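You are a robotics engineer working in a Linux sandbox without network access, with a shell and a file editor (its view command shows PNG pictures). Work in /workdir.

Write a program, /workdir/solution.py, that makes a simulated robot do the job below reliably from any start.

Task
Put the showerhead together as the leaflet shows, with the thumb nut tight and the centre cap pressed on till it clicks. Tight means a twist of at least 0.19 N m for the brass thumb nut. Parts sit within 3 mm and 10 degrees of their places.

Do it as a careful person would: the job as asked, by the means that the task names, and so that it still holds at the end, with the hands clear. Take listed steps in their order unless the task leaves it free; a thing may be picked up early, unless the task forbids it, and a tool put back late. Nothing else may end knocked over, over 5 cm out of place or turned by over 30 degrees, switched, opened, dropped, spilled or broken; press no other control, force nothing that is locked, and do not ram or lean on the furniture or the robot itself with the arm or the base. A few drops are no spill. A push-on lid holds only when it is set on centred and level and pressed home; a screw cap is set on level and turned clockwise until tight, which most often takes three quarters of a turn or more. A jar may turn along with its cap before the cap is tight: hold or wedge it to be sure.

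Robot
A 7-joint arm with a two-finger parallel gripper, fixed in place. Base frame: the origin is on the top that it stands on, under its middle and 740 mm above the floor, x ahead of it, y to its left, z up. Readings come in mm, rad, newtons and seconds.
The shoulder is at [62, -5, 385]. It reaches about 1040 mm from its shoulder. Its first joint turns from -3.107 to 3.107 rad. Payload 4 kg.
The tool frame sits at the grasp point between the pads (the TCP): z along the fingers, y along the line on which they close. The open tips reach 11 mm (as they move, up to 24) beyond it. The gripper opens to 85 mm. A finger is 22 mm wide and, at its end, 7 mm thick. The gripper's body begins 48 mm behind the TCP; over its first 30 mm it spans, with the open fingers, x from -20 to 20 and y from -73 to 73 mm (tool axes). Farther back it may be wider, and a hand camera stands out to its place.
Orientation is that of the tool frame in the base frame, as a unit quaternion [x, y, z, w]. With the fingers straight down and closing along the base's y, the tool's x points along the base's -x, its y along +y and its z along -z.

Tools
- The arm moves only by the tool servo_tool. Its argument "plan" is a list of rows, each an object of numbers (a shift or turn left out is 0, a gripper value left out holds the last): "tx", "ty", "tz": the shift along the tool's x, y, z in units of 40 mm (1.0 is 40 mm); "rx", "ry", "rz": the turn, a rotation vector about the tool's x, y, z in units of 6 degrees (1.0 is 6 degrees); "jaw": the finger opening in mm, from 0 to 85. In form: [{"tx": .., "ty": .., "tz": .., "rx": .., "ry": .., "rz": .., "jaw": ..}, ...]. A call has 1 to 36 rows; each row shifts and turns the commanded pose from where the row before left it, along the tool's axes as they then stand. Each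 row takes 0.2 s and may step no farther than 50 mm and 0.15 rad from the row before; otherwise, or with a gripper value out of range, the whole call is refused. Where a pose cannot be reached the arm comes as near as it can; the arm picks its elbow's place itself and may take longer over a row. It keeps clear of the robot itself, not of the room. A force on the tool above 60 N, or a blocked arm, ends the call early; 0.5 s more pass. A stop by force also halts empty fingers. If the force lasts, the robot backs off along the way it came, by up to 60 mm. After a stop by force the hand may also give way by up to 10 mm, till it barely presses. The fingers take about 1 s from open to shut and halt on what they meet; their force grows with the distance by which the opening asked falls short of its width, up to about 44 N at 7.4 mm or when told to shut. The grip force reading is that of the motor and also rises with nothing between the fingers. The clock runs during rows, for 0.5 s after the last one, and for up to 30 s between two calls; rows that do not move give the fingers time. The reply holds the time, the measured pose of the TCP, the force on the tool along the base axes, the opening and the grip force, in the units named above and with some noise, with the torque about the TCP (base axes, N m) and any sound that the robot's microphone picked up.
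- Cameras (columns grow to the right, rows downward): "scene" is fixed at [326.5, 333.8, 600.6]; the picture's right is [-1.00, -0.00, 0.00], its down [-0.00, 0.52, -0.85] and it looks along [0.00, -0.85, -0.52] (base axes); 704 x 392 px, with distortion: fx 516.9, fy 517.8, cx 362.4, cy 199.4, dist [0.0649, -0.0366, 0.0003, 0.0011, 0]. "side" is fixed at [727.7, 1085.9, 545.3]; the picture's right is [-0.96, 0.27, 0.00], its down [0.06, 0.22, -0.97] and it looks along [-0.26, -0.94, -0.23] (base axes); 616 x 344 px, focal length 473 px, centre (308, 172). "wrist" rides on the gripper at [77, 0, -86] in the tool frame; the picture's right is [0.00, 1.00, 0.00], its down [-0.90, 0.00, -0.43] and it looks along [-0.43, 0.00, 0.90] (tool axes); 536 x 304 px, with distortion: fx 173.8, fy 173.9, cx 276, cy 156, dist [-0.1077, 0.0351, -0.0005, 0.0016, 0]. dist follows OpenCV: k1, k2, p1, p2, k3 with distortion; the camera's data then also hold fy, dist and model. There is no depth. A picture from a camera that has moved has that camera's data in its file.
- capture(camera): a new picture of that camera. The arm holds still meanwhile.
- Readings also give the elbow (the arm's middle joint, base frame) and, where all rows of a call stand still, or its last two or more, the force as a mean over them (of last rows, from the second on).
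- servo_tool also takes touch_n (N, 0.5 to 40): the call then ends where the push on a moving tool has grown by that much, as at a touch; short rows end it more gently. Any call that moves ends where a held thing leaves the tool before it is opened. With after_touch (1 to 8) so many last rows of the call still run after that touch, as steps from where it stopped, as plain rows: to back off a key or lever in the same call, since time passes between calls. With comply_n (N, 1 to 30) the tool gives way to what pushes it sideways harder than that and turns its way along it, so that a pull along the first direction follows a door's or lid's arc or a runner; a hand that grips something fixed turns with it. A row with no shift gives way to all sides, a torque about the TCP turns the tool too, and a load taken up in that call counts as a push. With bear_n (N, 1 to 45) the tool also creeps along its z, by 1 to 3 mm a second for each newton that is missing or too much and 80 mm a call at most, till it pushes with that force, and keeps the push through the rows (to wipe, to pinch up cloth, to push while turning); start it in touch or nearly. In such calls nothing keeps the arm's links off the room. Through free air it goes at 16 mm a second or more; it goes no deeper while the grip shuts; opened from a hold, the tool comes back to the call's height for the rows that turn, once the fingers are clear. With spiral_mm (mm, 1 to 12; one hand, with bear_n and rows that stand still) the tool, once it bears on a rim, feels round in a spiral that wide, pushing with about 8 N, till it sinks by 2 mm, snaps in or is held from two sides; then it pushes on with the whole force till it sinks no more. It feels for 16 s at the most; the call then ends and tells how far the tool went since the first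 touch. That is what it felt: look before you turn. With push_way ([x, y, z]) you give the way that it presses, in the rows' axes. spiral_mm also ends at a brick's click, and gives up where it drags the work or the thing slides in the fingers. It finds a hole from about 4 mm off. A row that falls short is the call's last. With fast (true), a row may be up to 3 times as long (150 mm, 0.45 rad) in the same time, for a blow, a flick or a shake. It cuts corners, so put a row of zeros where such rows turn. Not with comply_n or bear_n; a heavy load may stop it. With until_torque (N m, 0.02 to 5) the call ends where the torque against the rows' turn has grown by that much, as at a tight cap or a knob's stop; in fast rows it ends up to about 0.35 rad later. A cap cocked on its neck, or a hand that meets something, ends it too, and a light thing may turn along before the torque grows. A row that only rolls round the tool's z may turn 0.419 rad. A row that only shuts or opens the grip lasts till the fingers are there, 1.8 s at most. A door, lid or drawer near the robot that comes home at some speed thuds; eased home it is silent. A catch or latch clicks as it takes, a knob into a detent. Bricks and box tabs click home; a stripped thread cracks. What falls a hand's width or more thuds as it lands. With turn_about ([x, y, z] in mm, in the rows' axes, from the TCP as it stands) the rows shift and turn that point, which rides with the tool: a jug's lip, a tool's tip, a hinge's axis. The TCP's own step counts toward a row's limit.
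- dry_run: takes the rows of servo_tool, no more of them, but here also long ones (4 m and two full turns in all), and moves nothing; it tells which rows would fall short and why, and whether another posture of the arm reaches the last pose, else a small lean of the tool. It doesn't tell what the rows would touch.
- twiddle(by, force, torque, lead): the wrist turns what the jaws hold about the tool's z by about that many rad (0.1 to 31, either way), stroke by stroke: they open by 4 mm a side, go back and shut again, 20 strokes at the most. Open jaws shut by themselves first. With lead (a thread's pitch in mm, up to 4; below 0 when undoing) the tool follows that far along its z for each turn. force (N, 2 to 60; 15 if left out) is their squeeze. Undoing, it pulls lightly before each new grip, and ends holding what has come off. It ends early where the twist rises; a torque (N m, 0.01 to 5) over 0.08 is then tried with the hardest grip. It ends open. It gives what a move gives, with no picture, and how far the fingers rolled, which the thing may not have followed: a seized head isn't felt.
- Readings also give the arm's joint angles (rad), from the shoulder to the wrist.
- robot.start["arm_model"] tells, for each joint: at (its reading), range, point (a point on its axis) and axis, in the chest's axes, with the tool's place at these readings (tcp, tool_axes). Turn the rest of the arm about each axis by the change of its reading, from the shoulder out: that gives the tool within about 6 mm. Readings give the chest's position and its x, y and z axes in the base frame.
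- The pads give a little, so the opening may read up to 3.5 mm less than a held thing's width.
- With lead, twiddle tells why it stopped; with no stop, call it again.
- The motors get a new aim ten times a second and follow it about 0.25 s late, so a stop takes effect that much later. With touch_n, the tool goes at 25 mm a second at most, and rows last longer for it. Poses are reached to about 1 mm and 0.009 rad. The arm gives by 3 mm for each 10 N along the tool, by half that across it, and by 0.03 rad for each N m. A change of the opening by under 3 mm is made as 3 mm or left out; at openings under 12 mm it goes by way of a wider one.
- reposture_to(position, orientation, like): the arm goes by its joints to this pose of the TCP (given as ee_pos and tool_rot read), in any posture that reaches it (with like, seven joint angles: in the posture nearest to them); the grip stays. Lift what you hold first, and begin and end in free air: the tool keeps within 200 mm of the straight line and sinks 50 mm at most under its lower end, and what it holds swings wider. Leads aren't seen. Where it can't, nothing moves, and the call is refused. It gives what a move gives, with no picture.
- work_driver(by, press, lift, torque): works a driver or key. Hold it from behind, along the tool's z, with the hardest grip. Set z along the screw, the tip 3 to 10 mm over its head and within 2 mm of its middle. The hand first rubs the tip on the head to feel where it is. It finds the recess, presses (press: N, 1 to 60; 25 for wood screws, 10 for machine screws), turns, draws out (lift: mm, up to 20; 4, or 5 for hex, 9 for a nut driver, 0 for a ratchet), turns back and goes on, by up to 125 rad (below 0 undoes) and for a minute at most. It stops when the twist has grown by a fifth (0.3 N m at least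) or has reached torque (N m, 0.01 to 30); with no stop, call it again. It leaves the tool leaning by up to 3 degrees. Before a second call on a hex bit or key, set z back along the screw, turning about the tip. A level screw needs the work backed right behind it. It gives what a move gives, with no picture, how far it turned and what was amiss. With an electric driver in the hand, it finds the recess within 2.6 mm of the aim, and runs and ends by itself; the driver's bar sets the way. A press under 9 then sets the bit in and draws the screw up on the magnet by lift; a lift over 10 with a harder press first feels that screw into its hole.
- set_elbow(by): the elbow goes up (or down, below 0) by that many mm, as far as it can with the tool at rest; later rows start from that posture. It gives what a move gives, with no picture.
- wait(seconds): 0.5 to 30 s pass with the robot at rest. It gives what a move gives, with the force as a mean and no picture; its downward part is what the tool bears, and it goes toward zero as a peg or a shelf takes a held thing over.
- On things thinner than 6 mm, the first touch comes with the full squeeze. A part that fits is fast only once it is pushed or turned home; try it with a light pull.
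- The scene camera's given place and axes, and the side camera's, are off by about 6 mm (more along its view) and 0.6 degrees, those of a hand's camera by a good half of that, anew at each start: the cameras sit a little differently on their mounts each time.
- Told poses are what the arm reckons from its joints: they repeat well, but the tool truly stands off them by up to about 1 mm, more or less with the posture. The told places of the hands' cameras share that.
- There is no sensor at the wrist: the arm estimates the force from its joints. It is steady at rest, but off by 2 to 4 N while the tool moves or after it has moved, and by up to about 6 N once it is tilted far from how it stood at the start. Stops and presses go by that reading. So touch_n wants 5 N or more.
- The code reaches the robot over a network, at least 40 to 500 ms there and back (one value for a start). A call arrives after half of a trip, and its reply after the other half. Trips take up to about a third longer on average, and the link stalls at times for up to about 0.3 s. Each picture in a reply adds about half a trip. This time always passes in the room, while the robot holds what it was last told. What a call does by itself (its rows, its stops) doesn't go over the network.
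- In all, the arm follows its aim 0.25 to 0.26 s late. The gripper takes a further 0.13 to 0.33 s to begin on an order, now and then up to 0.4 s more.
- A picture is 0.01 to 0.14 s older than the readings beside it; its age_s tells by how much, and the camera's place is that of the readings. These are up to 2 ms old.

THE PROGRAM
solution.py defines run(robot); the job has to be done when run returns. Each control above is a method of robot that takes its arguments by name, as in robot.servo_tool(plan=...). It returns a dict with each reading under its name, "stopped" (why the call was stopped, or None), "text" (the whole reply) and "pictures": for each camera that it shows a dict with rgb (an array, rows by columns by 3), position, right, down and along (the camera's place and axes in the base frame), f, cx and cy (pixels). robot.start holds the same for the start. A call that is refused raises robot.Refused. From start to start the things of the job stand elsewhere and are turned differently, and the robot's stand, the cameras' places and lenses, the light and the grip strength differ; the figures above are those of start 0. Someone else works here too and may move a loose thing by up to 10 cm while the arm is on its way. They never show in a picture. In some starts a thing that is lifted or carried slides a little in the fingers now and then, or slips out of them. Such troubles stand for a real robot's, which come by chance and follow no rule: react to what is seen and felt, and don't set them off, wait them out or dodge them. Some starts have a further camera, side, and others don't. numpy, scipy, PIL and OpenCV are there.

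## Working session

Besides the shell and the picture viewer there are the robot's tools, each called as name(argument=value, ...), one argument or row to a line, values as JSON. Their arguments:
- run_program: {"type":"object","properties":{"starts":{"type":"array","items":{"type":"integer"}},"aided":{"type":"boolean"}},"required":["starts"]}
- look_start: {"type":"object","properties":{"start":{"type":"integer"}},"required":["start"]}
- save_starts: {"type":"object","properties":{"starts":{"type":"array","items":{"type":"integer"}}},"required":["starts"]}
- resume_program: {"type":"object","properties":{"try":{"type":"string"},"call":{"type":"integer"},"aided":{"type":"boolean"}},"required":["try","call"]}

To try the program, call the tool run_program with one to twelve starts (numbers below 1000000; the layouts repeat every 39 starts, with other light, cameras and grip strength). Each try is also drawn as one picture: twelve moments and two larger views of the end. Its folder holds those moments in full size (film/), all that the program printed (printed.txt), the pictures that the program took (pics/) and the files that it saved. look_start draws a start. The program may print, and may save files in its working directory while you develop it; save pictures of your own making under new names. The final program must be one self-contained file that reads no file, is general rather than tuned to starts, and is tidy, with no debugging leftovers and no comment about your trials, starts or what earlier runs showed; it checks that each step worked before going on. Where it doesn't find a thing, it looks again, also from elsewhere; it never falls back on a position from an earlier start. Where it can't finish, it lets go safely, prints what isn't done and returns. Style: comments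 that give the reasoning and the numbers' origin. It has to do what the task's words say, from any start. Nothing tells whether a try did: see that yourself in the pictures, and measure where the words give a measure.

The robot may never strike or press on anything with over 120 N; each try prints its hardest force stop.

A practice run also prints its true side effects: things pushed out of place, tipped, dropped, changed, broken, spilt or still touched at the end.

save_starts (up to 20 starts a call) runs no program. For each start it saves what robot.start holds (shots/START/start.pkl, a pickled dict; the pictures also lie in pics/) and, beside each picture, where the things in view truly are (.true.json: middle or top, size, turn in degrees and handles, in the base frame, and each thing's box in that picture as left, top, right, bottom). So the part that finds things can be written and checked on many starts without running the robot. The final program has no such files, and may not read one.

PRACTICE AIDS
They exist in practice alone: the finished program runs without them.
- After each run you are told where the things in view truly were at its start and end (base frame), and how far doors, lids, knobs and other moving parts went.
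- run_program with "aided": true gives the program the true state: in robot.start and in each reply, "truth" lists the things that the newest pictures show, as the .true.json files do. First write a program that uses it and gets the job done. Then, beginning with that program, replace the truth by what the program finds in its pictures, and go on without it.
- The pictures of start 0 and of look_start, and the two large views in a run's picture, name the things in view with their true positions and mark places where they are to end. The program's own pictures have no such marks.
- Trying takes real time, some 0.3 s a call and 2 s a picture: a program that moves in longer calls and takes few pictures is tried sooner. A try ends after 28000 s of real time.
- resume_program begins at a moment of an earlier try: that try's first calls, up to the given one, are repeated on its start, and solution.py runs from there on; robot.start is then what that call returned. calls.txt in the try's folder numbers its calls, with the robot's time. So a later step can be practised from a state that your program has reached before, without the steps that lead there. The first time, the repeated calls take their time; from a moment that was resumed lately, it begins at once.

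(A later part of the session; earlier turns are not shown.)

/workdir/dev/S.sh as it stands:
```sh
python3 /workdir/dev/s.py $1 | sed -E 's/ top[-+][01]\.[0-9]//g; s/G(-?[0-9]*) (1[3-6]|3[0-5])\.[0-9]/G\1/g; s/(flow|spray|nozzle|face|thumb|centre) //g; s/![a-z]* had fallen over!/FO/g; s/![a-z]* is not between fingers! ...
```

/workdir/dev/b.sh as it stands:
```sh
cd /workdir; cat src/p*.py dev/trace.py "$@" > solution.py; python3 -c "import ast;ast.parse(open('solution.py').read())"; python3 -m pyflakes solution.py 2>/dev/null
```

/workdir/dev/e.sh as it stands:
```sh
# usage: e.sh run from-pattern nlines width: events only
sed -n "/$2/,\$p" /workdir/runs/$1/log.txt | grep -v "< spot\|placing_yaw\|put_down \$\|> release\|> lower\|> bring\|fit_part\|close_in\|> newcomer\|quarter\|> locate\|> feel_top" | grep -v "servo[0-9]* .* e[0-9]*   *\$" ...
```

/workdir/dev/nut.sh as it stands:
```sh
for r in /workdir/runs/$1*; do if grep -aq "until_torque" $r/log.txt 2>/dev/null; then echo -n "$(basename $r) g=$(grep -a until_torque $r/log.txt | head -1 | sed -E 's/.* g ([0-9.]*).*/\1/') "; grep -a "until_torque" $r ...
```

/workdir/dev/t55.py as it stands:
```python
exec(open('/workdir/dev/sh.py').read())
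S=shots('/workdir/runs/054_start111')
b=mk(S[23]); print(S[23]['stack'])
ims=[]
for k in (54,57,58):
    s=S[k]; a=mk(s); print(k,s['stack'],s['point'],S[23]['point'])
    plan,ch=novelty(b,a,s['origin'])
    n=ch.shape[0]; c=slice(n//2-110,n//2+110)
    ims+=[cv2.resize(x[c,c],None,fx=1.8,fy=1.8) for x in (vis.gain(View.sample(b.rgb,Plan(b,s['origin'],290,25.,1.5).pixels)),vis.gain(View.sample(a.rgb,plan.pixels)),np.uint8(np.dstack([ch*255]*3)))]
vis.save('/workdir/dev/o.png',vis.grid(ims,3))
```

```bash
cd /workdir; python3 dev/t55.py; sh dev/e.sh 054_start111 "shot54" 45 170
```

```text
['fit']
54 ['fit', 'clear_body', 'newcomer'] [ 160.94 -453.98  309.09] [ 159.89 -454.32  310.  ]
57 ['fit', 'clear_body', 'newcomer'] [ 159.66 -453.81  310.12] [ 159.89 -454.32  310.  ]
58 ['fit', 'clear_body', 'newcomer'] [ 160.52 -454.32  310.57] [ 159.89 -454.32  310.  ]
 #236 shot54 wrist 
 < clear_body True
 > fetch nozzle mat 
 #238 shot55 wrist 
 #240 shot56 wrist 
 < locate [[-155.23 -256.96 2. ],None,[view,view]]
 > set_right nozzle mat [-155.23 -256.96 2. ] None [view,view] 
 < choose_grip P([-155.23 -256.96 20.43],170,0)
 > grip nozzle mat [-155.23 -256.96 0. ] P([-155.23 -256.96 20.43],170,0) {'clear': 60.0}
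 #244 t448 servo13 [-154.69 -256.9 20.79] w 70.4 g 0.0 T8 
 #246 t451 servo4 [-155.19 -257.1 35.69] w 51.3 g 0.2 T25 foot 14.9
 ! fetch Miss('the nozzle mat had fallen over')
 > set_down [-160. -370. 0.] -3.59 140.00 
 #249 t462 servo36 [-158.49 -370.3 20.49] w 51.3 g 0.1 T6 ["row 32: touch] foot -0.3
 > clear_body nozzle mat view 
 #256 shot57 wrist 
 < newcomer [[109.44 -537.55 0. ],0.15,0.54]
 < choose_grip P([109.44 -537.55 20.43],-30,0)
 > grip nozzle mat [109.44 -537.55 0. ] P([109.44 -537.55 20.43],-30,0) {'clear': np.float64(109.57016209501509)}
 #260 t484 servo22 [109.91 -537.19 24.09] w 70.4 g 0.2 T8 ["row 22: touch] 
 #263 t488 servo3 [110.11 -540.39 39.49] w 51.7 g 1.2 T25 ["row 3: touch] foot 10.0
 ! grip Miss('the nozzle mat is not between the fingers')
 #270 shot58 wrist 
 < clear_body True
 > fetch nozzle mat 
 #272 shot59 wrist 
 #274 shot60 wrist 
 < locate [[-162.16 -254.11 28.7 ],[-0.75 0.66 0. ],[view,view]]
 > set_right nozzle mat [-162.16 -254.11 28.7 ] [-0.75 0.66 0. ] [view,view] 
 < choose_grip P([-162.16 -254.11 20.43],139,0)
 > grip nozzle mat [-162.16 -254.11 0. ] P([-162.16 -254.11 20.43],139,0) {'clear': 60.0}
 #278 t514 servo12 [-161.58 -254.1 20.49] w 70.4 g 0.0 T8 
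 #280 t518 servo3 [-162.28 -254.4 35.59] w 35.2 g 39.6 T25 foot 12.7
 ! fetch Miss('the nozzle mat had fallen over')
 > set_down [-160. -250. 0.] -3.78 140.00 
 #283 t528 servo36 [-160.68 -250. 23.09] w 35.2 g 39.6 T6 ["row 31: touch] foot 0.2
 > clear_body nozzle mat view 
 #290 shot61 wrist 
 < clear_body True
 > fetch nozzle mat 
 #292 shot62 wrist 
 #294 shot63 wrist 
 < locate [[-155.37 -254.84 2. ],None,[view,view]]
 > set_right nozzle mat [-155.37 -254.84 2. ] None [view,view] 
 < choose_grip P([-155.37 -254.84 20.43],-145,0)
```

View /workdir/dev/o.png

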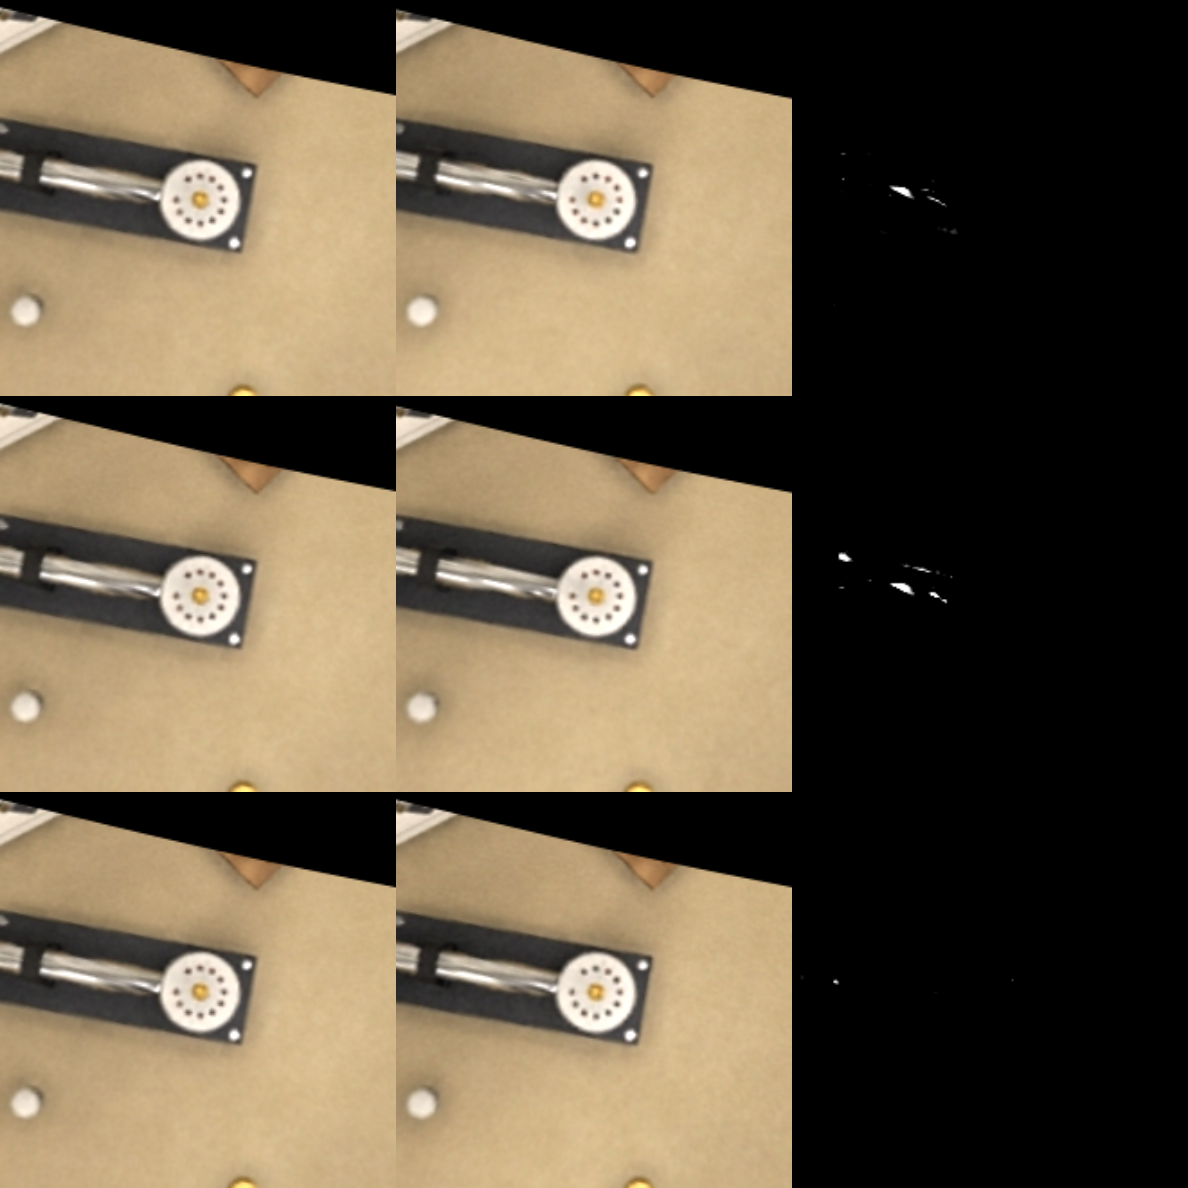

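```bash
cd /workdir; sh dev/b.sh; awk 'length>120' src/p*.py
```

```text
(no output)
```

run_program(
  starts=[137,138,139,140,141,142,143,144,145,146,147,148],
)

```text
start 137: the program ran to its end; ended at 612 s after 327 calls; force stops 0; side effects: none; picture: runs/064_start137/film.png
truly, at the start (base frame, mm): green flow limiter middle [345.0, -421.0, 10.0], turned 96.0 degrees; black seal middle [214.0, -580.0, 20.0], turned 120.0 degrees; orange rotor middle [107.0, -539.0, 5.0], turned -95.0 degrees; white spray chamber middle [88.0, -333.0, 11.0], turned -102.0 degrees; blue nozzle mat middle [253.0, -647.0, 25.0], turned 140.0 degrees; chrome face plate middle [293.0, -715.0, 22.0], turned 105.0 degrees; brass thumb nut middle [271.0, -309.0, 5.0], turned 37.0 degrees; white centre cap middle [-4.0, -247.0, 7.0], turned 69.0 degrees; leaflet middle [-15.0, -718.0, 133.0], turned 142.0 degrees; oak peg board middle [253.0, -647.0, 13.0], turned 120.0 degrees
truly, at the end (base frame, mm): green flow limiter middle [197.0, -427.0, 41.0], turned -18.0 degrees; black seal middle [212.0, -425.0, 39.0], turned -114.0 degrees; orange rotor middle [213.0, -425.0, 55.0], turned -87.0 degrees; white spray chamber middle [212.0, -424.0, 53.0], turned -38.0 degrees; blue nozzle mat middle [212.0, -424.0, 68.0], turned -174.0 degrees; chrome face plate middle [213.0, -424.0, 70.0], turned 97.0 degrees; brass thumb nut middle [212.0, -424.0, 77.0], turned -7.0 degrees; white centre cap middle [212.0, -424.0, 90.0], turned 99.0 degrees; oak peg board middle [253.0, -647.0, 13.0], turned 120.0 degrees; leaflet middle [-15.0, -718.0, 133.0], turned 142.0 degrees
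The showerhead is put together.

start 138: the program ran to its end; ended at 661 s after 362 calls; force stops 0; side effects: none; picture: runs/064_start138/film.png
truly, at the start (base frame, mm): green flow limiter middle [553.0, 26.0, 10.0], turned 73.0 degrees; black seal middle [571.0, -82.0, 20.0], turned -170.0 degrees; orange rotor middle [504.0, -256.0, 5.0], turned 64.0 degrees; white spray chamber middle [223.0, -127.0, 11.0], turned -177.0 degrees; blue nozzle mat middle [647.0, -69.0, 25.0], turned -150.0 degrees; chrome face plate middle [724.0, -55.0, 22.0], turned 175.0 degrees; brass thumb nut middle [205.0, -230.0, 5.0], turned 116.0 degrees; white centre cap middle [369.0, -18.0, 7.0], turned 160.0 degrees; oak peg board middle [647.0, -69.0, 13.0], turned -170.0 degrees
truly, at the end (base frame, mm): green flow limiter middle [441.0, -113.0, 41.0], turned -52.0 degrees; black seal middle [450.0, -100.0, 39.0], turned -76.0 degrees; orange rotor middle [450.0, -100.0, 55.0], turned 34.0 degrees; white spray chamber middle [450.0, -100.0, 53.0], turned -155.0 degrees; blue nozzle mat middle [450.0, -100.0, 68.0], turned -130.0 degrees; chrome face plate middle [450.0, -100.0, 70.0], turned 140.0 degrees; brass thumb nut middle [450.0, -100.0, 77.0], turned 120.0 degrees; white centre cap middle [450.0, -100.0, 90.0], turned 142.0 degrees; oak peg board middle [648.0, -69.0, 13.0], turned -170.0 degrees; leaflet middle [506.0, -432.0, 133.0], turned -175.0 degrees
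The showerhead is put together.

start 139: the program ran to its end; ended at 627 s after 335 calls; force stops 0; side effects: none; picture: runs/064_start139/film.png
truly, at the start (base frame, mm): green flow limiter middle [139.0, -577.0, 10.0], turned 124.0 degrees; black seal middle [162.0, -667.0, 20.0], turned 136.0 degrees; orange rotor middle [149.0, -362.0, 5.0], turned -142.0 degrees; white spray chamber middle [-43.0, -402.0, 11.0], turned 63.0 degrees; blue nozzle mat middle [219.0, -721.0, 25.0], turned 156.0 degrees; chrome face plate middle [275.0, -775.0, 22.0], turned 121.0 degrees; brass thumb nut middle [32.0, -377.0, 5.0], turned 31.0 degrees; white centre cap middle [33.0, -308.0, 7.0], turned 14.0 degrees
truly, at the end (base frame, mm): green flow limiter middle [162.0, -462.0, 41.0], turned 112.0 degrees; black seal middle [177.0, -460.0, 39.0], turned -121.0 degrees; orange rotor middle [177.0, -460.0, 55.0], turned 173.0 degrees; white spray chamber middle [177.0, -460.0, 53.0], turned 92.0 degrees; blue nozzle mat middle [177.0, -460.0, 68.0], turned -169.0 degrees; chrome face plate middle [177.0, -460.0, 70.0], turned 98.0 degrees; brass thumb nut middle [177.0, -460.0, 77.0], turned 48.0 degrees; white centre cap middle [177.0, -460.0, 90.0], turned 33.0 degrees; oak peg board middle [219.0, -721.0, 13.0], turned 136.0 degrees; leaflet middle [-109.0, -699.0, 133.0], turned 126.0 degrees
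The showerhead is put together.

start 140: the program ran to its end; ended at 698 s after 331 calls; force stops 0; side effects: none; picture: runs/064_start140/film.png
truly, at the start (base frame, mm): green flow limiter middle [301.0, -552.0, 10.0], turned -47.0 degrees; black seal middle [391.0, -587.0, 20.0], turned 150.0 degrees; orange rotor middle [349.0, -277.0, 5.0], turned 45.0 degrees; white spray chamber middle [190.0, -222.0, 11.0], turned -159.0 degrees; blue nozzle mat middle [459.0, -625.0, 25.0], turned 170.0 degrees; chrome face plate middle [526.0, -664.0, 22.0], turned 135.0 degrees; brass thumb nut middle [230.0, -289.0, 5.0], turned 107.0 degrees; white centre cap middle [177.0, -311.0, 7.0], turned -29.0 degrees; leaflet middle [86.0, -619.0, 133.0], turned 147.0 degrees
truly, at the end (base frame, mm): green flow limiter middle [338.0, -428.0, 41.0], turned 151.0 degrees; black seal middle [353.0, -424.0, 39.0], turned -125.0 degrees; orange rotor middle [354.0, -425.0, 55.0], turned 35.0 degrees; white spray chamber middle [354.0, -424.0, 53.0], turned -157.0 degrees; blue nozzle mat middle [354.0, -424.0, 68.0], turned -175.0 degrees; chrome face plate middle [353.0, -424.0, 70.0], turned 95.0 degrees; brass thumb nut middle [354.0, -424.0, 77.0], turned 69.0 degrees; white centre cap middle [354.0, -424.0, 90.0], turned -9.0 degrees; oak peg board middle [459.0, -625.0, 13.0], turned 150.0 degrees; leaflet middle [86.0, -619.0, 133.0], turned 147.0 degrees
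The showerhead is put together.

start 141: the program ran to its end; ended at 719 s after 391 calls; force stops 0; side effects: none; picture: runs/064_start141/film.png
truly, at the start (base frame, mm): green flow limiter middle [274.0, 441.0, 10.0], turned 43.0 degrees; black seal middle [400.0, 422.0, 20.0], turned -92.0 degrees; orange rotor middle [355.0, 739.0, 5.0], turned 118.0 degrees; white spray chamber middle [265.0, 157.0, 11.0], turned 78.0 degrees; blue nozzle mat middle [403.0, 500.0, 25.0], turned -72.0 degrees; chrome face plate middle [405.0, 578.0, 22.0], turned -107.0 degrees; brass thumb nut middle [204.0, 440.0, 5.0], turned -126.0 degrees; white centre cap middle [152.0, 380.0, 7.0], turned -89.0 degrees; oak peg board middle [403.0, 500.0, 13.0], turned -92.0 degrees; leaflet middle [573.0, 310.0, 133.0], turned -86.0 degrees
truly, at the end (base frame, mm): green flow limiter middle [263.0, 341.0, 41.0], turned -48.0 degrees; black seal middle [250.0, 350.0, 39.0], turned 127.0 degrees; orange rotor middle [250.0, 351.0, 55.0], turned 107.0 degrees; white spray chamber middle [250.0, 350.0, 53.0], turned 107.0 degrees; blue nozzle mat middle [250.0, 350.0, 68.0], turned -39.0 degrees; chrome face plate middle [250.0, 350.0, 70.0], turned -128.0 degrees; brass thumb nut middle [250.0, 350.0, 77.0], turned -170.0 degrees; white centre cap middle [250.0, 350.0, 90.0], turned -155.0 degrees; oak peg board middle [403.0, 500.0, 13.0], turned -92.0 degrees; leaflet middle [573.0, 310.0, 133.0], turned -86.0 degrees
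The showerhead is put together.

start 142: the program ran to its end; ended at 588 s after 337 calls; force stops 0; side effects: none; picture: runs/064_start142/film.png
truly, at the start (base frame, mm): green flow limiter middle [276.0, -797.0, 10.0], turned -149.0 degrees; black seal middle [297.0, -614.0, 20.0], turned 143.0 degrees; orange rotor middle [351.0, -394.0, 5.0], turned 178.0 degrees; white spray chamber middle [198.0, -321.0, 11.0], turned -46.0 degrees; blue nozzle mat middle [359.0, -661.0, 25.0], turned 163.0 degrees; chrome face plate middle [421.0, -709.0, 22.0], turned 128.0 degrees; brass thumb nut middle [43.0, -427.0, 5.0], turned -56.0 degrees; white centre cap middle [-20.0, -439.0, 7.0], turned -150.0 degrees; leaflet middle [-2.0, -759.0, 133.0], turned 125.0 degrees
truly, at the end (base frame, mm): green flow limiter middle [196.0, -498.0, 41.0], turned -64.0 degrees; black seal middle [212.0, -495.0, 39.0], turned -89.0 degrees; orange rotor middle [212.0, -495.0, 55.0], turned 158.0 degrees; white spray chamber middle [213.0, -495.0, 53.0], turned -57.0 degrees; blue nozzle mat middle [212.0, -495.0, 68.0], turned -167.0 degrees; chrome face plate middle [212.0, -495.0, 70.0], turned 103.0 degrees; brass thumb nut middle [212.0, -495.0, 77.0], turned -43.0 degrees; white centre cap middle [212.0, -495.0, 90.0], turned -93.0 degrees; oak peg board middle [359.0, -662.0, 13.0], turned 143.0 degrees; leaflet middle [-2.0, -759.0, 133.0], turned 125.0 degrees
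The showerhead is put together.

start 143: the program ran to its end; ended at 630 s after 334 calls; force stops 0; side effects: none; picture: runs/064_start143/film.png
truly, at the start (base frame, mm): green flow limiter middle [338.0, -532.0, 10.0], turned -148.0 degrees; black seal middle [314.0, -616.0, 20.0], turned 136.0 degrees; orange rotor middle [390.0, -425.0, 5.0], turned 25.0 degrees; white spray chamber middle [204.0, -405.0, 11.0], turned 76.0 degrees; blue nozzle mat middle [370.0, -671.0, 25.0], turned 156.0 degrees; chrome face plate middle [426.0, -725.0, 22.0], turned 121.0 degrees; brass thumb nut middle [59.0, -277.0, 5.0], turned 175.0 degrees; white centre cap middle [23.0, -430.0, 7.0], turned 108.0 degrees; oak peg board middle [370.0, -671.0, 13.0], turned 136.0 degrees; leaflet middle [88.0, -786.0, 133.0], turned 142.0 degrees
truly, at the end (base frame, mm): green flow limiter middle [232.0, -533.0, 41.0], turned 59.0 degrees; black seal middle [248.0, -530.0, 39.0], turned -125.0 degrees; orange rotor middle [248.0, -531.0, 55.0], turned 5.0 degrees; white spray chamber middle [247.0, -530.0, 53.0], turned 86.0 degrees; blue nozzle mat middle [248.0, -530.0, 68.0], turned -172.0 degrees; chrome face plate middle [248.0, -530.0, 70.0], turned 100.0 degrees; brass thumb nut middle [248.0, -530.0, 77.0], turned 164.0 degrees; white centre cap middle [248.0, -530.0, 90.0], turned 132.0 degrees; oak peg board middle [370.0, -671.0, 13.0], turned 136.0 degrees; leaflet middle [88.0, -786.0, 133.0], turned 142.0 degrees
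The showerhead is put together.

start 144: the program ran to its end; ended at 619 s after 333 calls; force stops 0; side effects: none; picture: runs/064_start144/film.png
truly, at the start (base frame, mm): green flow limiter middle [120.0, -337.0, 10.0], turned 174.0 degrees; black seal middle [369.0, -517.0, 20.0], turned 112.0 degrees; orange rotor middle [263.0, -230.0, 5.0], turned 169.0 degrees; white spray chamber middle [147.0, -241.0, 11.0], turned 170.0 degrees; blue nozzle mat middle [399.0, -589.0, 25.0], turned 132.0 degrees; chrome face plate middle [429.0, -661.0, 22.0], turned 97.0 degrees; brass thumb nut middle [296.0, -164.0, 5.0], turned -143.0 degrees; white centre cap middle [3.0, -249.0, 7.0], turned 161.0 degrees; leaflet middle [-43.0, -562.0, 133.0], turned 143.0 degrees; oak peg board middle [399.0, -589.0, 13.0], turned 112.0 degrees
truly, at the end (base frame, mm): green flow limiter middle [232.0, -392.0, 41.0], turned 169.0 degrees; black seal middle [247.0, -389.0, 39.0], turned 152.0 degrees; orange rotor middle [248.0, -389.0, 55.0], turned 161.0 degrees; white spray chamber middle [248.0, -389.0, 53.0], turned 173.0 degrees; blue nozzle mat middle [248.0, -389.0, 68.0], turned 99.0 degrees; chrome face plate middle [247.0, -389.0, 70.0], turned 96.0 degrees; brass thumb nut middle [248.0, -389.0, 77.0], turned 164.0 degrees; white centre cap middle [248.0, -389.0, 90.0], turned -159.0 degrees; leaflet middle [-43.0, -562.0, 133.0], turned 143.0 degrees; oak peg board middle [399.0, -589.0, 13.0], turned 112.0 degrees
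The showerhead is put together.

start 145: the program ran to its end; ended at 651 s after 325 calls; force stops 0; side effects: none; picture: runs/064_start145/film.png
truly, at the start (base frame, mm): green flow limiter middle [253.0, -300.0, 10.0], turned -87.0 degrees; black seal middle [340.0, -461.0, 20.0], turned 110.0 degrees; orange rotor middle [197.0, -339.0, 5.0], turned -64.0 degrees; white spray chamber middle [66.0, -271.0, 11.0], turned -61.0 degrees; blue nozzle mat middle [366.0, -535.0, 25.0], turned 130.0 degrees; chrome face plate middle [393.0, -608.0, 22.0], turned 95.0 degrees; brass thumb nut middle [132.0, -525.0, 5.0], turned -20.0 degrees; white centre cap middle [81.0, -509.0, 7.0], turned 120.0 degrees; oak peg board middle [366.0, -535.0, 13.0], turned 110.0 degrees
truly, at the end (base frame, mm): green flow limiter middle [197.0, -427.0, 41.0], turned 157.0 degrees; black seal middle [213.0, -424.0, 39.0], turned -134.0 degrees; orange rotor middle [213.0, -425.0, 55.0], turned -104.0 degrees; white spray chamber middle [213.0, -424.0, 53.0], turned -42.0 degrees; blue nozzle mat middle [212.0, -424.0, 68.0], turned 98.0 degrees; chrome face plate middle [213.0, -424.0, 70.0], turned 97.0 degrees; brass thumb nut middle [212.0, -424.0, 77.0], turned -58.0 degrees; white centre cap middle [212.0, -424.0, 90.0], turned 122.0 degrees; oak peg board middle [366.0, -534.0, 13.0], turned 110.0 degrees; leaflet middle [56.0, -705.0, 133.0], turned 129.0 degrees
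The showerhead is put together.

start 146: the program ran to its end; ended at 689 s after 366 calls; force stops 0; side effects: none; picture: runs/064_start146/film.png
truly, at the start (base frame, mm): green flow limiter middle [349.0, -396.0, 10.0], turned 15.0 degrees; black seal middle [289.0, -530.0, 20.0], turned 146.0 degrees; orange rotor middle [127.0, -467.0, 5.0], turned 42.0 degrees; white spray chamber middle [-113.0, -337.0, 11.0], turned -89.0 degrees; blue nozzle mat middle [354.0, -573.0, 25.0], turned 166.0 degrees; chrome face plate middle [419.0, -616.0, 22.0], turned 131.0 degrees; brass thumb nut middle [153.0, -252.0, 5.0], turned 80.0 degrees; white centre cap middle [70.0, -294.0, 7.0], turned -52.0 degrees; leaflet middle [33.0, -581.0, 133.0], turned 132.0 degrees; oak peg board middle [354.0, -573.0, 13.0], turned 146.0 degrees
truly, at the end (base frame, mm): green flow limiter middle [197.0, -357.0, 41.0], turned -95.0 degrees; black seal middle [213.0, -354.0, 39.0], turned 163.0 degrees; orange rotor middle [212.0, -353.0, 55.0], turned -22.0 degrees; white spray chamber middle [213.0, -354.0, 53.0], turned 36.0 degrees; blue nozzle mat middle [212.0, -353.0, 68.0], turned -177.0 degrees; chrome face plate middle [212.0, -353.0, 70.0], turned 96.0 degrees; brass thumb nut middle [212.0, -353.0, 77.0], turned 4.0 degrees; white centre cap middle [212.0, -353.0, 90.0], turned 37.0 degrees; leaflet middle [33.0, -581.0, 133.0], turned 132.0 degrees; oak peg board middle [354.0, -573.0, 13.0], turned 146.0 degrees
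The showerhead is put together.

start 147: the program ran to its end; ended at 618 s after 345 calls; force stops 0; side effects: none; picture: runs/064_start147/film.png
truly, at the start (base frame, mm): green flow limiter middle [276.0, 625.0, 10.0], turned -56.0 degrees; black seal middle [85.0, 414.0, 20.0], turned 52.0 degrees; orange rotor middle [306.0, 393.0, 5.0], turned 94.0 degrees; white spray chamber middle [371.0, 472.0, 11.0], turned -42.0 degrees; blue nozzle mat middle [37.0, 353.0, 25.0], turned 72.0 degrees; chrome face plate middle [-12.0, 292.0, 22.0], turned 37.0 degrees; brass thumb nut middle [408.0, 720.0, 5.0], turned 132.0 degrees; white centre cap middle [285.0, 760.0, 7.0], turned 120.0 degrees
truly, at the end (base frame, mm): green flow limiter middle [209.0, 511.0, 41.0], turned 25.0 degrees; black seal middle [213.0, 495.0, 39.0], turned 67.0 degrees; orange rotor middle [212.0, 495.0, 55.0], turned 90.0 degrees; white spray chamber middle [212.0, 495.0, 53.0], turned -23.0 degrees; blue nozzle mat middle [212.0, 495.0, 68.0], turned 9.0 degrees; chrome face plate middle [212.0, 495.0, 70.0], turned 8.0 degrees; brass thumb nut middle [212.0, 495.0, 77.0], turned 113.0 degrees; white centre cap middle [212.0, 495.0, 90.0], turned 120.0 degrees; oak peg board middle [36.0, 353.0, 13.0], turned 52.0 degrees; leaflet middle [-91.0, 611.0, 133.0], turned 62.0 degrees
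The showerhead is put together.

start 148: the program ran to its end; ended at 763 s after 361 calls; force stops 0; side effects: none; picture: runs/064_start148/film.png
truly, at the start (base frame, mm): green flow limiter middle [190.0, -365.0, 10.0], turned 101.0 degrees; black seal middle [252.0, -620.0, 20.0], turned 165.0 degrees; orange rotor middle [483.0, -495.0, 5.0], turned -137.0 degrees; white spray chamber middle [14.0, -400.0, 11.0], turned 150.0 degrees; blue nozzle mat middle [327.0, -640.0, 25.0], turned -175.0 degrees; chrome face plate middle [403.0, -659.0, 22.0], turned 150.0 degrees; brass thumb nut middle [435.0, -404.0, 5.0], turned 152.0 degrees; white centre cap middle [270.0, -326.0, 7.0], turned -127.0 degrees
truly, at the end (base frame, mm): green flow limiter middle [303.0, -463.0, 41.0], turned -41.0 degrees; black seal middle [318.0, -460.0, 39.0], turned -115.0 degrees; orange rotor middle [318.0, -460.0, 55.0], turned -146.0 degrees; white spray chamber middle [319.0, -460.0, 53.0], turned 153.0 degrees; blue nozzle mat middle [318.0, -459.0, 68.0], turned -174.0 degrees; chrome face plate middle [319.0, -460.0, 70.0], turned -174.0 degrees; brass thumb nut middle [318.0, -459.0, 77.0], turned 108.0 degrees; white centre cap middle [318.0, -459.0, 90.0], turned -135.0 degrees; oak peg board middle [327.0, -640.0, 13.0], turned 165.0 degrees; leaflet middle [45.0, -693.0, 133.0], turned 129.0 degrees
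The showerhead is put together.
```

```bash
cd /workdir; sh dev/S.sh 064 520 | grep -v "^==" ; sh dev/nut.sh 064 | grep .
```

```text
   limi: G 32.3 | seal: G 37.8 | roto: G 49.8 | cham: G 43.1 | mat: G 63.6 | plat: G8 MOVED G8 69.6 | nut: G 79.4 screwT | cap: G-4 <snap> 82.9 79.8
   limi: G 32.8 | seal: G 28.8 39.1 | roto: G 49.9 | cham: G-16 43.4 | mat: G 65.6 | plat: G 69.2 | nut: G-4 79.6 screwT | cap: G <snap> 83.0 80.1
   limi: G 32.2 | seal: G 37.5 | roto: G 49.8 | cham: G 43.2 | mat: G4 64.5 | plat: G16 68.2 | nut: G 79.0 screwT | cap: G 84.0 <snap> 82.4
   limi: G 32.2 | seal: G 36.8 | roto: G 49.9 | cham: G-4 43.0 | mat: G8 68.7 69.3 64.2 | plat: G20 68.4 | nut: G 79.4 screwT | cap: G 83.9 <snap> 79.4
   limi: G 31.9 | seal: G 37.8 top-4.8 G -5.2 G 37.5 | roto: G16 50.2 | cham: G-4 52.4 52.4 43.0 | mat: G 69.2 69.8 64.2 | plat: G 68.0 | nut: G 79.2 screwT | cap: G 84.0 <snap> 82.1
   limi: G20 30.5 | seal: G 39.2 | roto: G 70.6 71.0 50.2 | cham: G 42.8 | mat: G4 69.1 69.7 65.0 | plat: G16 87.4 87.0 68.6 | nut: G 79.6 screwT | cap: G <snap> 82.7 82.5
   limi: G 31.9 | seal: G 37.4 | roto: G 50.3 | cham: G MOVED G 52.6 53.0 43.0 | mat: G4 64.0 | plat: G20 69.2 | nut: G 79.3 screwT | cap: G 84.1 <snap> 82.7
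   limi: G 33.4 | seal: G 37.4 | roto: G 49.8 | cham: G-4 43.2 | mat: G 67.7 66.9 | plat: G8 68.7 | nut: G 79.4 screwT | cap: G-4 <snap> 83.4 79.5
   limi: G 32.1 | seal: G 37.1 | roto: G 50.2 | cham: G-4 42.9 | mat: G 64.3 | plat: G 68.0 | nut: G 79.3 screwT | cap: G 84.3 <snap> 82.8
   limi: G 33.2 | seal: G 37.8 LEFT#63 ! tool)! G 37.8 | roto: G 49.9 | cham: G 43.2 | mat: G 65.0 | plat: G 68.7 | nut: G-4 78.0 screwT | cap: REPOS G <snap> 83.0 80.0
   limi: G 33.1 | seal: G 37.5 | roto: G 50.2 | cham: G 52.3 52.9 42.9 | mat: G 64.7 | plat: G 87.5 88.0 69.7 | nut: G16 79.0 screwT | cap: G16 <snap> 82.7 82.6
   limi: G 32.8 | seal: G 36.5 | roto: G 70.0 68.8 63.2 61.5 63.7 49.8 | cham: G 43.1 | mat: G 69.5 69.7 63.9 | plat: G8 69.1 | nut: G MOVED G 79.5 screwT | cap: G <snap> 83.0 79.3
064_start137 g=26.5 - - - - - - - - - - R22 R3 R6 R2 R2 R3 R2 
064_start138 g=29.1 R16 - - R19 - - - - - - - R26 R3 R3 R3 R3 R4 R21 R4 R5 R2 R3 R3 R5 
064_start139 g=37.4 - R22 - R9 - - - - R20 R14 - - R34 R3 R3 R3 R3 R5 R2 
064_start140 g=28.7 - - - - - - - - - - R21 R36 R2 R2 R2 R3 R7 R7 
064_start141 g=33.7 - - - - - - - - R7 R10 - R34 R14 R4 R3 R5 R2 R2 R2 
064_start142 g=43.5 - - - - - - - - - - R22 R3 R3 R3 R5 R2 R2 
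064_start143 g=39.4 - - - - - - R27 - - - R31 R3 R2 R2 R2 R3 R2 
064_start144 g=19.7 R17 - - - - - - - - - - R3 R30 R4 R4 R3 R3 R10 R3 
064_start145 g=37.0 - - - - - - R23 R8 - - R31 R21 R7 R4 R6 R2 R2 R4 
064_start146 g=19.3 - - - - - - - - - R24 R32 R2 R21 R3 R5 R5 R10 R11 R5 R5 
064_start147 g=40.0 - - - - - - - - - - R19 R5 R2 R3 R3 R4 R5 
064_start148 g=25.1 R34 - R11 - - - - - - - - R18 R3 R4 R11 R3 R25 R3 R4 
```

run_program(
  starts=[149,150,151,152,153,154,155,156,157,158,159,160],
)

```text
start 149: the program ran to its end; ended at 631 s after 325 calls; force stops 0; side effects: none; picture: runs/065_start149/film.png
truly, at the start (base frame, mm): green flow limiter middle [298.0, -352.0, 10.0], turned 150.0 degrees; black seal middle [254.0, -693.0, 20.0], turned 156.0 degrees; orange rotor middle [380.0, -452.0, 5.0], turned -53.0 degrees; white spray chamber middle [118.0, -427.0, 11.0], turned -146.0 degrees; blue nozzle mat middle [325.0, -725.0, 25.0], turned 176.0 degrees; chrome face plate middle [396.0, -757.0, 22.0], turned 141.0 degrees; brass thumb nut middle [65.0, -334.0, 5.0], turned 51.0 degrees; white centre cap middle [194.0, -449.0, 7.0], turned 91.0 degrees; leaflet middle [43.0, -760.0, 133.0], turned 141.0 degrees
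truly, at the end (base frame, mm): green flow limiter middle [232.0, -533.0, 41.0], turned 33.0 degrees; black seal middle [247.0, -531.0, 39.0], turned -119.0 degrees; orange rotor middle [248.0, -531.0, 55.0], turned -68.0 degrees; white spray chamber middle [248.0, -531.0, 53.0], turned -86.0 degrees; blue nozzle mat middle [248.0, -530.0, 68.0], turned -175.0 degrees; chrome face plate middle [248.0, -530.0, 70.0], turned 98.0 degrees; brass thumb nut middle [248.0, -530.0, 77.0], turned 46.0 degrees; white centre cap middle [248.0, -530.0, 90.0], turned 7.0 degrees; oak peg board middle [325.0, -724.0, 13.0], turned 156.0 degrees; leaflet middle [43.0, -760.0, 133.0], turned 141.0 degrees
The showerhead is put together.

start 150: the program ran to its end; ended at 610 s after 339 calls; force stops 0; side effects: none; picture: runs/065_start150/film.png
truly, at the start (base frame, mm): green flow limiter middle [335.0, -584.0, 10.0], turned -71.0 degrees; black seal middle [224.0, -677.0, 20.0], turned 135.0 degrees; orange rotor middle [364.0, -668.0, 5.0], turned 70.0 degrees; white spray chamber middle [316.0, -505.0, 11.0], turned 45.0 degrees; blue nozzle mat middle [280.0, -732.0, 25.0], turned 155.0 degrees; chrome face plate middle [335.0, -787.0, 22.0], turned 120.0 degrees; brass thumb nut middle [216.0, -353.0, 5.0], turned 35.0 degrees; white centre cap middle [26.0, -433.0, 7.0], turned -127.0 degrees
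truly, at the end (base frame, mm): green flow limiter middle [162.0, -533.0, 41.0], turned 146.0 degrees; black seal middle [177.0, -531.0, 39.0], turned 153.0 degrees; orange rotor middle [177.0, -531.0, 55.0], turned 55.0 degrees; white spray chamber middle [177.0, -530.0, 53.0], turned 28.0 degrees; blue nozzle mat middle [177.0, -530.0, 68.0], turned -173.0 degrees; chrome face plate middle [177.0, -530.0, 70.0], turned 96.0 degrees; brass thumb nut middle [177.0, -530.0, 77.0], turned -48.0 degrees; white centre cap middle [177.0, -530.0, 90.0], turned -82.0 degrees; oak peg board middle [280.0, -732.0, 13.0], turned 135.0 degrees; leaflet middle [0.0, -768.0, 133.0], turned 152.0 degrees
The showerhead is put together.

start 151: the program ran to its end; ended at 788 s after 428 calls; force stops 0; side effects: none; picture: runs/065_start151/film.png
truly, at the start (base frame, mm): green flow limiter middle [522.0, 255.0, 10.0], turned -128.0 degrees; black seal middle [583.0, 115.0, 20.0], turned 153.0 degrees; orange rotor middle [850.0, 85.0, 5.0], turned 95.0 degrees; white spray chamber middle [348.0, 210.0, 11.0], turned 172.0 degrees; blue nozzle mat middle [653.0, 80.0, 25.0], turned 173.0 degrees; chrome face plate middle [723.0, 45.0, 22.0], turned 138.0 degrees; brass thumb nut middle [408.0, 326.0, 5.0], turned -139.0 degrees; white centre cap middle [280.0, 122.0, 7.0], turned 98.0 degrees; leaflet middle [411.0, -176.0, 133.0], turned -170.0 degrees; oak peg board middle [653.0, 80.0, 13.0], turned 153.0 degrees
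truly, at the end (base frame, mm): green flow limiter middle [441.0, 137.0, 41.0], turned 99.0 degrees; black seal middle [450.0, 150.0, 39.0], turned 177.0 degrees; orange rotor middle [450.0, 150.0, 55.0], turned 97.0 degrees; white spray chamber middle [450.0, 150.0, 53.0], turned 171.0 degrees; blue nozzle mat middle [450.0, 150.0, 68.0], turned 141.0 degrees; chrome face plate middle [450.0, 150.0, 70.0], turned 140.0 degrees; brass thumb nut middle [450.0, 150.0, 77.0], turned 168.0 degrees; white centre cap middle [450.0, 150.0, 90.0], turned -106.0 degrees; leaflet middle [411.0, -176.0, 133.0], turned -170.0 degrees; oak peg board middle [653.0, 80.0, 13.0], turned 153.0 degrees
The showerhead is put together.

start 152: the program ran to its end; ended at 157 s after 84 calls; force stops 0; side effects: none; picture: runs/065_start152/film.png
truly, at the start (base frame, mm): green flow limiter middle [167.0, -416.0, 10.0], turned -63.0 degrees; black seal middle [310.0, -660.0, 20.0], turned 114.0 degrees; orange rotor middle [374.0, -441.0, 5.0], turned 133.0 degrees; white spray chamber middle [-4.0, -455.0, 11.0], turned 25.0 degrees; blue nozzle mat middle [342.0, -731.0, 25.0], turned 134.0 degrees; chrome face plate middle [373.0, -803.0, 22.0], turned 99.0 degrees; brass thumb nut middle [82.0, -429.0, 5.0], turned 81.0 degrees; white centre cap middle [27.0, -388.0, 7.0], turned -155.0 degrees
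truly, at the end (base frame, mm): green flow limiter middle [162.0, -533.0, 41.0], turned 172.0 degrees; black seal middle [310.0, -660.0, 20.0], turned 114.0 degrees; orange rotor middle [374.0, -441.0, 5.0], turned 133.0 degrees; white spray chamber middle [-4.0, -455.0, 11.0], turned 25.0 degrees; blue nozzle mat middle [342.0, -731.0, 25.0], turned 134.0 degrees; chrome face plate middle [373.0, -803.0, 22.0], turned 99.0 degrees; brass thumb nut middle [82.0, -429.0, 5.0], turned 81.0 degrees; white centre cap middle [27.0, -388.0, 7.0], turned -155.0 degrees; leaflet middle [6.0, -781.0, 133.0], turned 155.0 degrees; oak peg board middle [342.0, -731.0, 13.0], turned 114.0 degrees
Stopped: the flow limiter was not found. Not fitted: flow limiter, seal, rotor, spray chamber, nozzle mat, face plate, thumb nut, centre cap.

start 153: the program ran to its end; ended at 644 s after 347 calls; force stops 0; side effects: none; picture: runs/065_start153/film.png
truly, at the start (base frame, mm): green flow limiter middle [391.0, -764.0, 10.0], turned 65.0 degrees; black seal middle [228.0, -614.0, 20.0], turned 132.0 degrees; orange rotor middle [132.0, -356.0, 5.0], turned 149.0 degrees; white spray chamber middle [298.0, -438.0, 11.0], turned 99.0 degrees; blue nozzle mat middle [280.0, -672.0, 25.0], turned 152.0 degrees; chrome face plate middle [333.0, -729.0, 22.0], turned 117.0 degrees; brass thumb nut middle [199.0, -368.0, 5.0], turned 42.0 degrees; white centre cap middle [-137.0, -469.0, 7.0], turned -168.0 degrees; leaflet middle [67.0, -731.0, 133.0], turned 144.0 degrees; oak peg board middle [280.0, -672.0, 13.0], turned 132.0 degrees
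truly, at the end (base frame, mm): green flow limiter middle [162.0, -463.0, 41.0], turned 131.0 degrees; black seal middle [177.0, -460.0, 39.0], turned 158.0 degrees; orange rotor middle [177.0, -460.0, 55.0], turned 104.0 degrees; white spray chamber middle [177.0, -459.0, 53.0], turned 59.0 degrees; blue nozzle mat middle [177.0, -460.0, 68.0], turned 95.0 degrees; chrome face plate middle [177.0, -460.0, 70.0], turned 95.0 degrees; brass thumb nut middle [177.0, -460.0, 77.0], turned -22.0 degrees; white centre cap middle [177.0, -460.0, 90.0], turned -123.0 degrees; oak peg board middle [280.0, -672.0, 13.0], turned 132.0 degrees; leaflet middle [67.0, -731.0, 133.0], turned 144.0 degrees
The showerhead is put together.

start 154: the program ran to its end; ended at 595 s after 324 calls; force stops 0; side effects: none; picture: runs/065_start154/film.png
truly, at the start (base frame, mm): green flow limiter middle [265.0, -293.0, 10.0], turned -121.0 degrees; black seal middle [440.0, -82.0, 20.0], turned 11.0 degrees; orange rotor middle [785.0, -182.0, 5.0], turned -16.0 degrees; white spray chamber middle [497.0, -281.0, 11.0], turned -167.0 degrees; blue nozzle mat middle [363.0, -96.0, 25.0], turned 31.0 degrees; chrome face plate middle [286.0, -111.0, 22.0], turned -4.0 degrees; brass thumb nut middle [707.0, -94.0, 5.0], turned -180.0 degrees; white centre cap middle [723.0, 28.0, 7.0], turned 66.0 degrees; oak peg board middle [363.0, -96.0, 13.0], turned 11.0 degrees; leaflet middle [383.0, 145.0, 133.0], turned -16.0 degrees
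truly, at the end (base frame, mm): green flow limiter middle [559.0, -138.0, 41.0], turned -9.0 degrees; black seal middle [550.0, -150.0, 39.0], turned 53.0 degrees; orange rotor middle [550.0, -151.0, 55.0], turned -15.0 degrees; white spray chamber middle [550.0, -150.0, 53.0], turned -147.0 degrees; blue nozzle mat middle [550.0, -150.0, 68.0], turned 52.0 degrees; chrome face plate middle [550.0, -150.0, 70.0], turned -38.0 degrees; brass thumb nut middle [550.0, -150.0, 77.0], turned -142.0 degrees; white centre cap middle [550.0, -150.0, 90.0], turned 51.0 degrees; oak peg board middle [363.0, -96.0, 13.0], turned 11.0 degrees; leaflet middle [383.0, 145.0, 133.0], turned -16.0 degrees
The showerhead is put together.

start 155: the program ran to its end; ended at 651 s after 319 calls; force stops 0; side effects: none; picture: runs/065_start155/film.png
truly, at the start (base frame, mm): green flow limiter middle [210.0, -352.0, 10.0], turned -70.0 degrees; black seal middle [211.0, -696.0, 20.0], turned 123.0 degrees; orange rotor middle [408.0, -369.0, 5.0], turned -42.0 degrees; white spray chamber middle [139.0, -380.0, 11.0], turned 66.0 degrees; blue nozzle mat middle [254.0, -761.0, 25.0], turned 143.0 degrees; chrome face plate middle [296.0, -827.0, 22.0], turned 108.0 degrees; brass thumb nut middle [70.0, -319.0, 5.0], turned 154.0 degrees; white centre cap middle [-55.0, -484.0, 7.0], turned -160.0 degrees
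truly, at the end (base frame, mm): green flow limiter middle [197.0, -498.0, 41.0], turned 145.0 degrees; black seal middle [211.0, -495.0, 39.0], turned -123.0 degrees; orange rotor middle [213.0, -495.0, 55.0], turned -72.0 degrees; white spray chamber middle [212.0, -495.0, 53.0], turned 22.0 degrees; blue nozzle mat middle [212.0, -495.0, 68.0], turned -173.0 degrees; chrome face plate middle [212.0, -495.0, 70.0], turned 97.0 degrees; brass thumb nut middle [212.0, -495.0, 77.0], turned 160.0 degrees; white centre cap middle [212.0, -495.0, 90.0], turned -165.0 degrees; oak peg board middle [253.0, -762.0, 13.0], turned 123.0 degrees; leaflet middle [-64.0, -709.0, 133.0], turned 135.0 degrees
The showerhead is put together.

start 156: the program ran to its end; ended at 615 s after 349 calls; force stops 0; side effects: none; picture: runs/065_start156/film.png
truly, at the start (base frame, mm): green flow limiter middle [392.0, -426.0, 10.0], turned 19.0 degrees; black seal middle [332.0, -507.0, 20.0], turned 113.0 degrees; orange rotor middle [294.0, -393.0, 5.0], turned -46.0 degrees; white spray chamber middle [74.0, -309.0, 11.0], turned 171.0 degrees; blue nozzle mat middle [362.0, -579.0, 25.0], turned 133.0 degrees; chrome face plate middle [392.0, -650.0, 22.0], turned 98.0 degrees; brass thumb nut middle [200.0, -216.0, 5.0], turned -126.0 degrees; white centre cap middle [202.0, -302.0, 7.0], turned -97.0 degrees; leaflet middle [-7.0, -686.0, 133.0], turned 119.0 degrees
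truly, at the end (base frame, mm): green flow limiter middle [197.0, -427.0, 41.0], turned -76.0 degrees; black seal middle [212.0, -424.0, 39.0], turned -132.0 degrees; orange rotor middle [212.0, -424.0, 55.0], turned -119.0 degrees; white spray chamber middle [213.0, -425.0, 53.0], turned -150.0 degrees; blue nozzle mat middle [212.0, -424.0, 68.0], turned 94.0 degrees; chrome face plate middle [212.0, -424.0, 70.0], turned 100.0 degrees; brass thumb nut middle [212.0, -424.0, 77.0], turned 170.0 degrees; white centre cap middle [212.0, -424.0, 90.0], turned -120.0 degrees; oak peg board middle [362.0, -579.0, 13.0], turned 113.0 degrees; leaflet middle [-7.0, -686.0, 133.0], turned 119.0 degrees
The showerhead is put together.

start 157: the program ran to its end; ended at 688 s after 328 calls; force stops 0; side effects: none; picture: runs/065_start157/film.png
truly, at the start (base frame, mm): green flow limiter middle [414.0, -684.0, 10.0], turned -140.0 degrees; black seal middle [422.0, -532.0, 20.0], turned 137.0 degrees; orange rotor middle [502.0, -389.0, 5.0], turned -79.0 degrees; white spray chamber middle [32.0, -421.0, 11.0], turned 83.0 degrees; blue nozzle mat middle [479.0, -584.0, 25.0], turned 157.0 degrees; chrome face plate middle [537.0, -637.0, 22.0], turned 122.0 degrees; brass thumb nut middle [350.0, -285.0, 5.0], turned 107.0 degrees; white centre cap middle [174.0, -365.0, 7.0], turned -16.0 degrees; leaflet middle [170.0, -740.0, 133.0], turned 119.0 degrees; kitchen roll middle [-325.0, -325.0, 115.0], turned 135.0 degrees
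truly, at the end (base frame, mm): green flow limiter middle [338.0, -427.0, 41.0], turned -65.0 degrees; black seal middle [354.0, -425.0, 39.0], turned 152.0 degrees; orange rotor middle [354.0, -424.0, 55.0], turned -94.0 degrees; white spray chamber middle [354.0, -424.0, 53.0], turned 121.0 degrees; blue nozzle mat middle [354.0, -424.0, 68.0], turned -171.0 degrees; chrome face plate middle [354.0, -424.0, 70.0], turned 98.0 degrees; brass thumb nut middle [354.0, -424.0, 77.0], turned 82.0 degrees; white centre cap middle [354.0, -424.0, 90.0], turned 78.0 degrees; oak peg board middle [479.0, -584.0, 13.0], turned 137.0 degrees; leaflet middle [170.0, -740.0, 133.0], turned 119.0 degrees
The showerhead is put together.

start 158: the program ran to its end; ended at 657 s after 391 calls; force stops 0; side effects: none; picture: runs/065_start158/film.png
truly, at the start (base frame, mm): green flow limiter middle [108.0, -489.0, 10.0], turned 130.0 degrees; black seal middle [160.0, -719.0, 20.0], turned 166.0 degrees; orange rotor middle [227.0, -358.0, 5.0], turned 105.0 degrees; white spray chamber middle [42.0, -462.0, 11.0], turned 86.0 degrees; blue nozzle mat middle [236.0, -738.0, 25.0], turned -174.0 degrees; chrome face plate middle [312.0, -757.0, 22.0], turned 151.0 degrees; brass thumb nut middle [202.0, -489.0, 5.0], turned 108.0 degrees; white centre cap middle [-51.0, -381.0, 7.0], turned -12.0 degrees
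truly, at the end (base frame, mm): green flow limiter middle [197.0, -569.0, 41.0], turned 117.0 degrees; black seal middle [212.0, -566.0, 39.0], turned -124.0 degrees; orange rotor middle [213.0, -566.0, 55.0], turned -2.0 degrees; white spray chamber middle [213.0, -566.0, 53.0], turned 126.0 degrees; blue nozzle mat middle [212.0, -566.0, 68.0], turned -175.0 degrees; chrome face plate middle [212.0, -566.0, 70.0], turned -176.0 degrees; brass thumb nut middle [212.0, -566.0, 77.0], turned 22.0 degrees; white centre cap middle [212.0, -566.0, 90.0], turned 18.0 degrees; oak peg board middle [236.0, -738.0, 13.0], turned 166.0 degrees; leaflet middle [29.0, -886.0, 133.0], turned 125.0 degrees
The showerhead is put together.

start 159: the program ran to its end; ended at 655 s after 347 calls; force stops 0; side effects: none; picture: runs/065_start159/film.png
truly, at the start (base frame, mm): green flow limiter middle [406.0, -453.0, 10.0], turned 119.0 degrees; black seal middle [308.0, -583.0, 20.0], turned 146.0 degrees; orange rotor middle [518.0, -592.0, 5.0], turned -90.0 degrees; white spray chamber middle [75.0, -258.0, 11.0], turned 36.0 degrees; blue nozzle mat middle [373.0, -627.0, 25.0], turned 166.0 degrees; chrome face plate middle [437.0, -671.0, 22.0], turned 131.0 degrees; brass thumb nut middle [175.0, -370.0, 5.0], turned 173.0 degrees; white centre cap middle [393.0, -341.0, 7.0], turned 0.0 degrees; leaflet middle [29.0, -655.0, 133.0], turned 156.0 degrees; kitchen roll middle [-360.0, -361.0, 115.0], turned 135.0 degrees
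truly, at the end (base frame, mm): green flow limiter middle [303.0, -462.0, 41.0], turned -5.0 degrees; black seal middle [319.0, -460.0, 39.0], turned 161.0 degrees; orange rotor middle [318.0, -460.0, 55.0], turned -105.0 degrees; white spray chamber middle [318.0, -460.0, 53.0], turned 59.0 degrees; blue nozzle mat middle [318.0, -459.0, 68.0], turned -176.0 degrees; chrome face plate middle [318.0, -459.0, 70.0], turned 94.0 degrees; brass thumb nut middle [318.0, -459.0, 77.0], turned 104.0 degrees; white centre cap middle [318.0, -459.0, 90.0], turned -11.0 degrees; oak peg board middle [372.0, -627.0, 13.0], turned 146.0 degrees; leaflet middle [29.0, -655.0, 133.0], turned 156.0 degrees
The showerhead is put together.

start 160: the program ran to its end; ended at 670 s after 340 calls; force stops 0; side effects: none; picture: runs/065_start160/film.png
truly, at the start (base frame, mm): green flow limiter middle [293.0, -359.0, 10.0], turned -73.0 degrees; black seal middle [358.0, -602.0, 20.0], turned 120.0 degrees; orange rotor middle [489.0, -548.0, 5.0], turned 133.0 degrees; white spray chamber middle [388.0, -352.0, 11.0], turned 114.0 degrees; blue nozzle mat middle [397.0, -669.0, 25.0], turned 140.0 degrees; chrome face plate middle [436.0, -737.0, 22.0], turned 105.0 degrees; brass thumb nut middle [208.0, -365.0, 5.0], turned 54.0 degrees; white centre cap middle [114.0, -313.0, 7.0], turned 27.0 degrees
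truly, at the end (base frame, mm): green flow limiter middle [303.0, -463.0, 41.0], turned 87.0 degrees; black seal middle [318.0, -460.0, 39.0], turned 149.0 degrees; orange rotor middle [318.0, -460.0, 55.0], turned 123.0 degrees; white spray chamber middle [318.0, -460.0, 53.0], turned 77.0 degrees; blue nozzle mat middle [318.0, -459.0, 68.0], turned 98.0 degrees; chrome face plate middle [318.0, -460.0, 70.0], turned 96.0 degrees; brass thumb nut middle [318.0, -459.0, 77.0], turned -11.0 degrees; white centre cap middle [318.0, -459.0, 90.0], turned 47.0 degrees; oak peg board middle [397.0, -669.0, 13.0], turned 120.0 degrees; leaflet middle [35.0, -691.0, 133.0], turned 131.0 degrees
The showerhead is put together.
```

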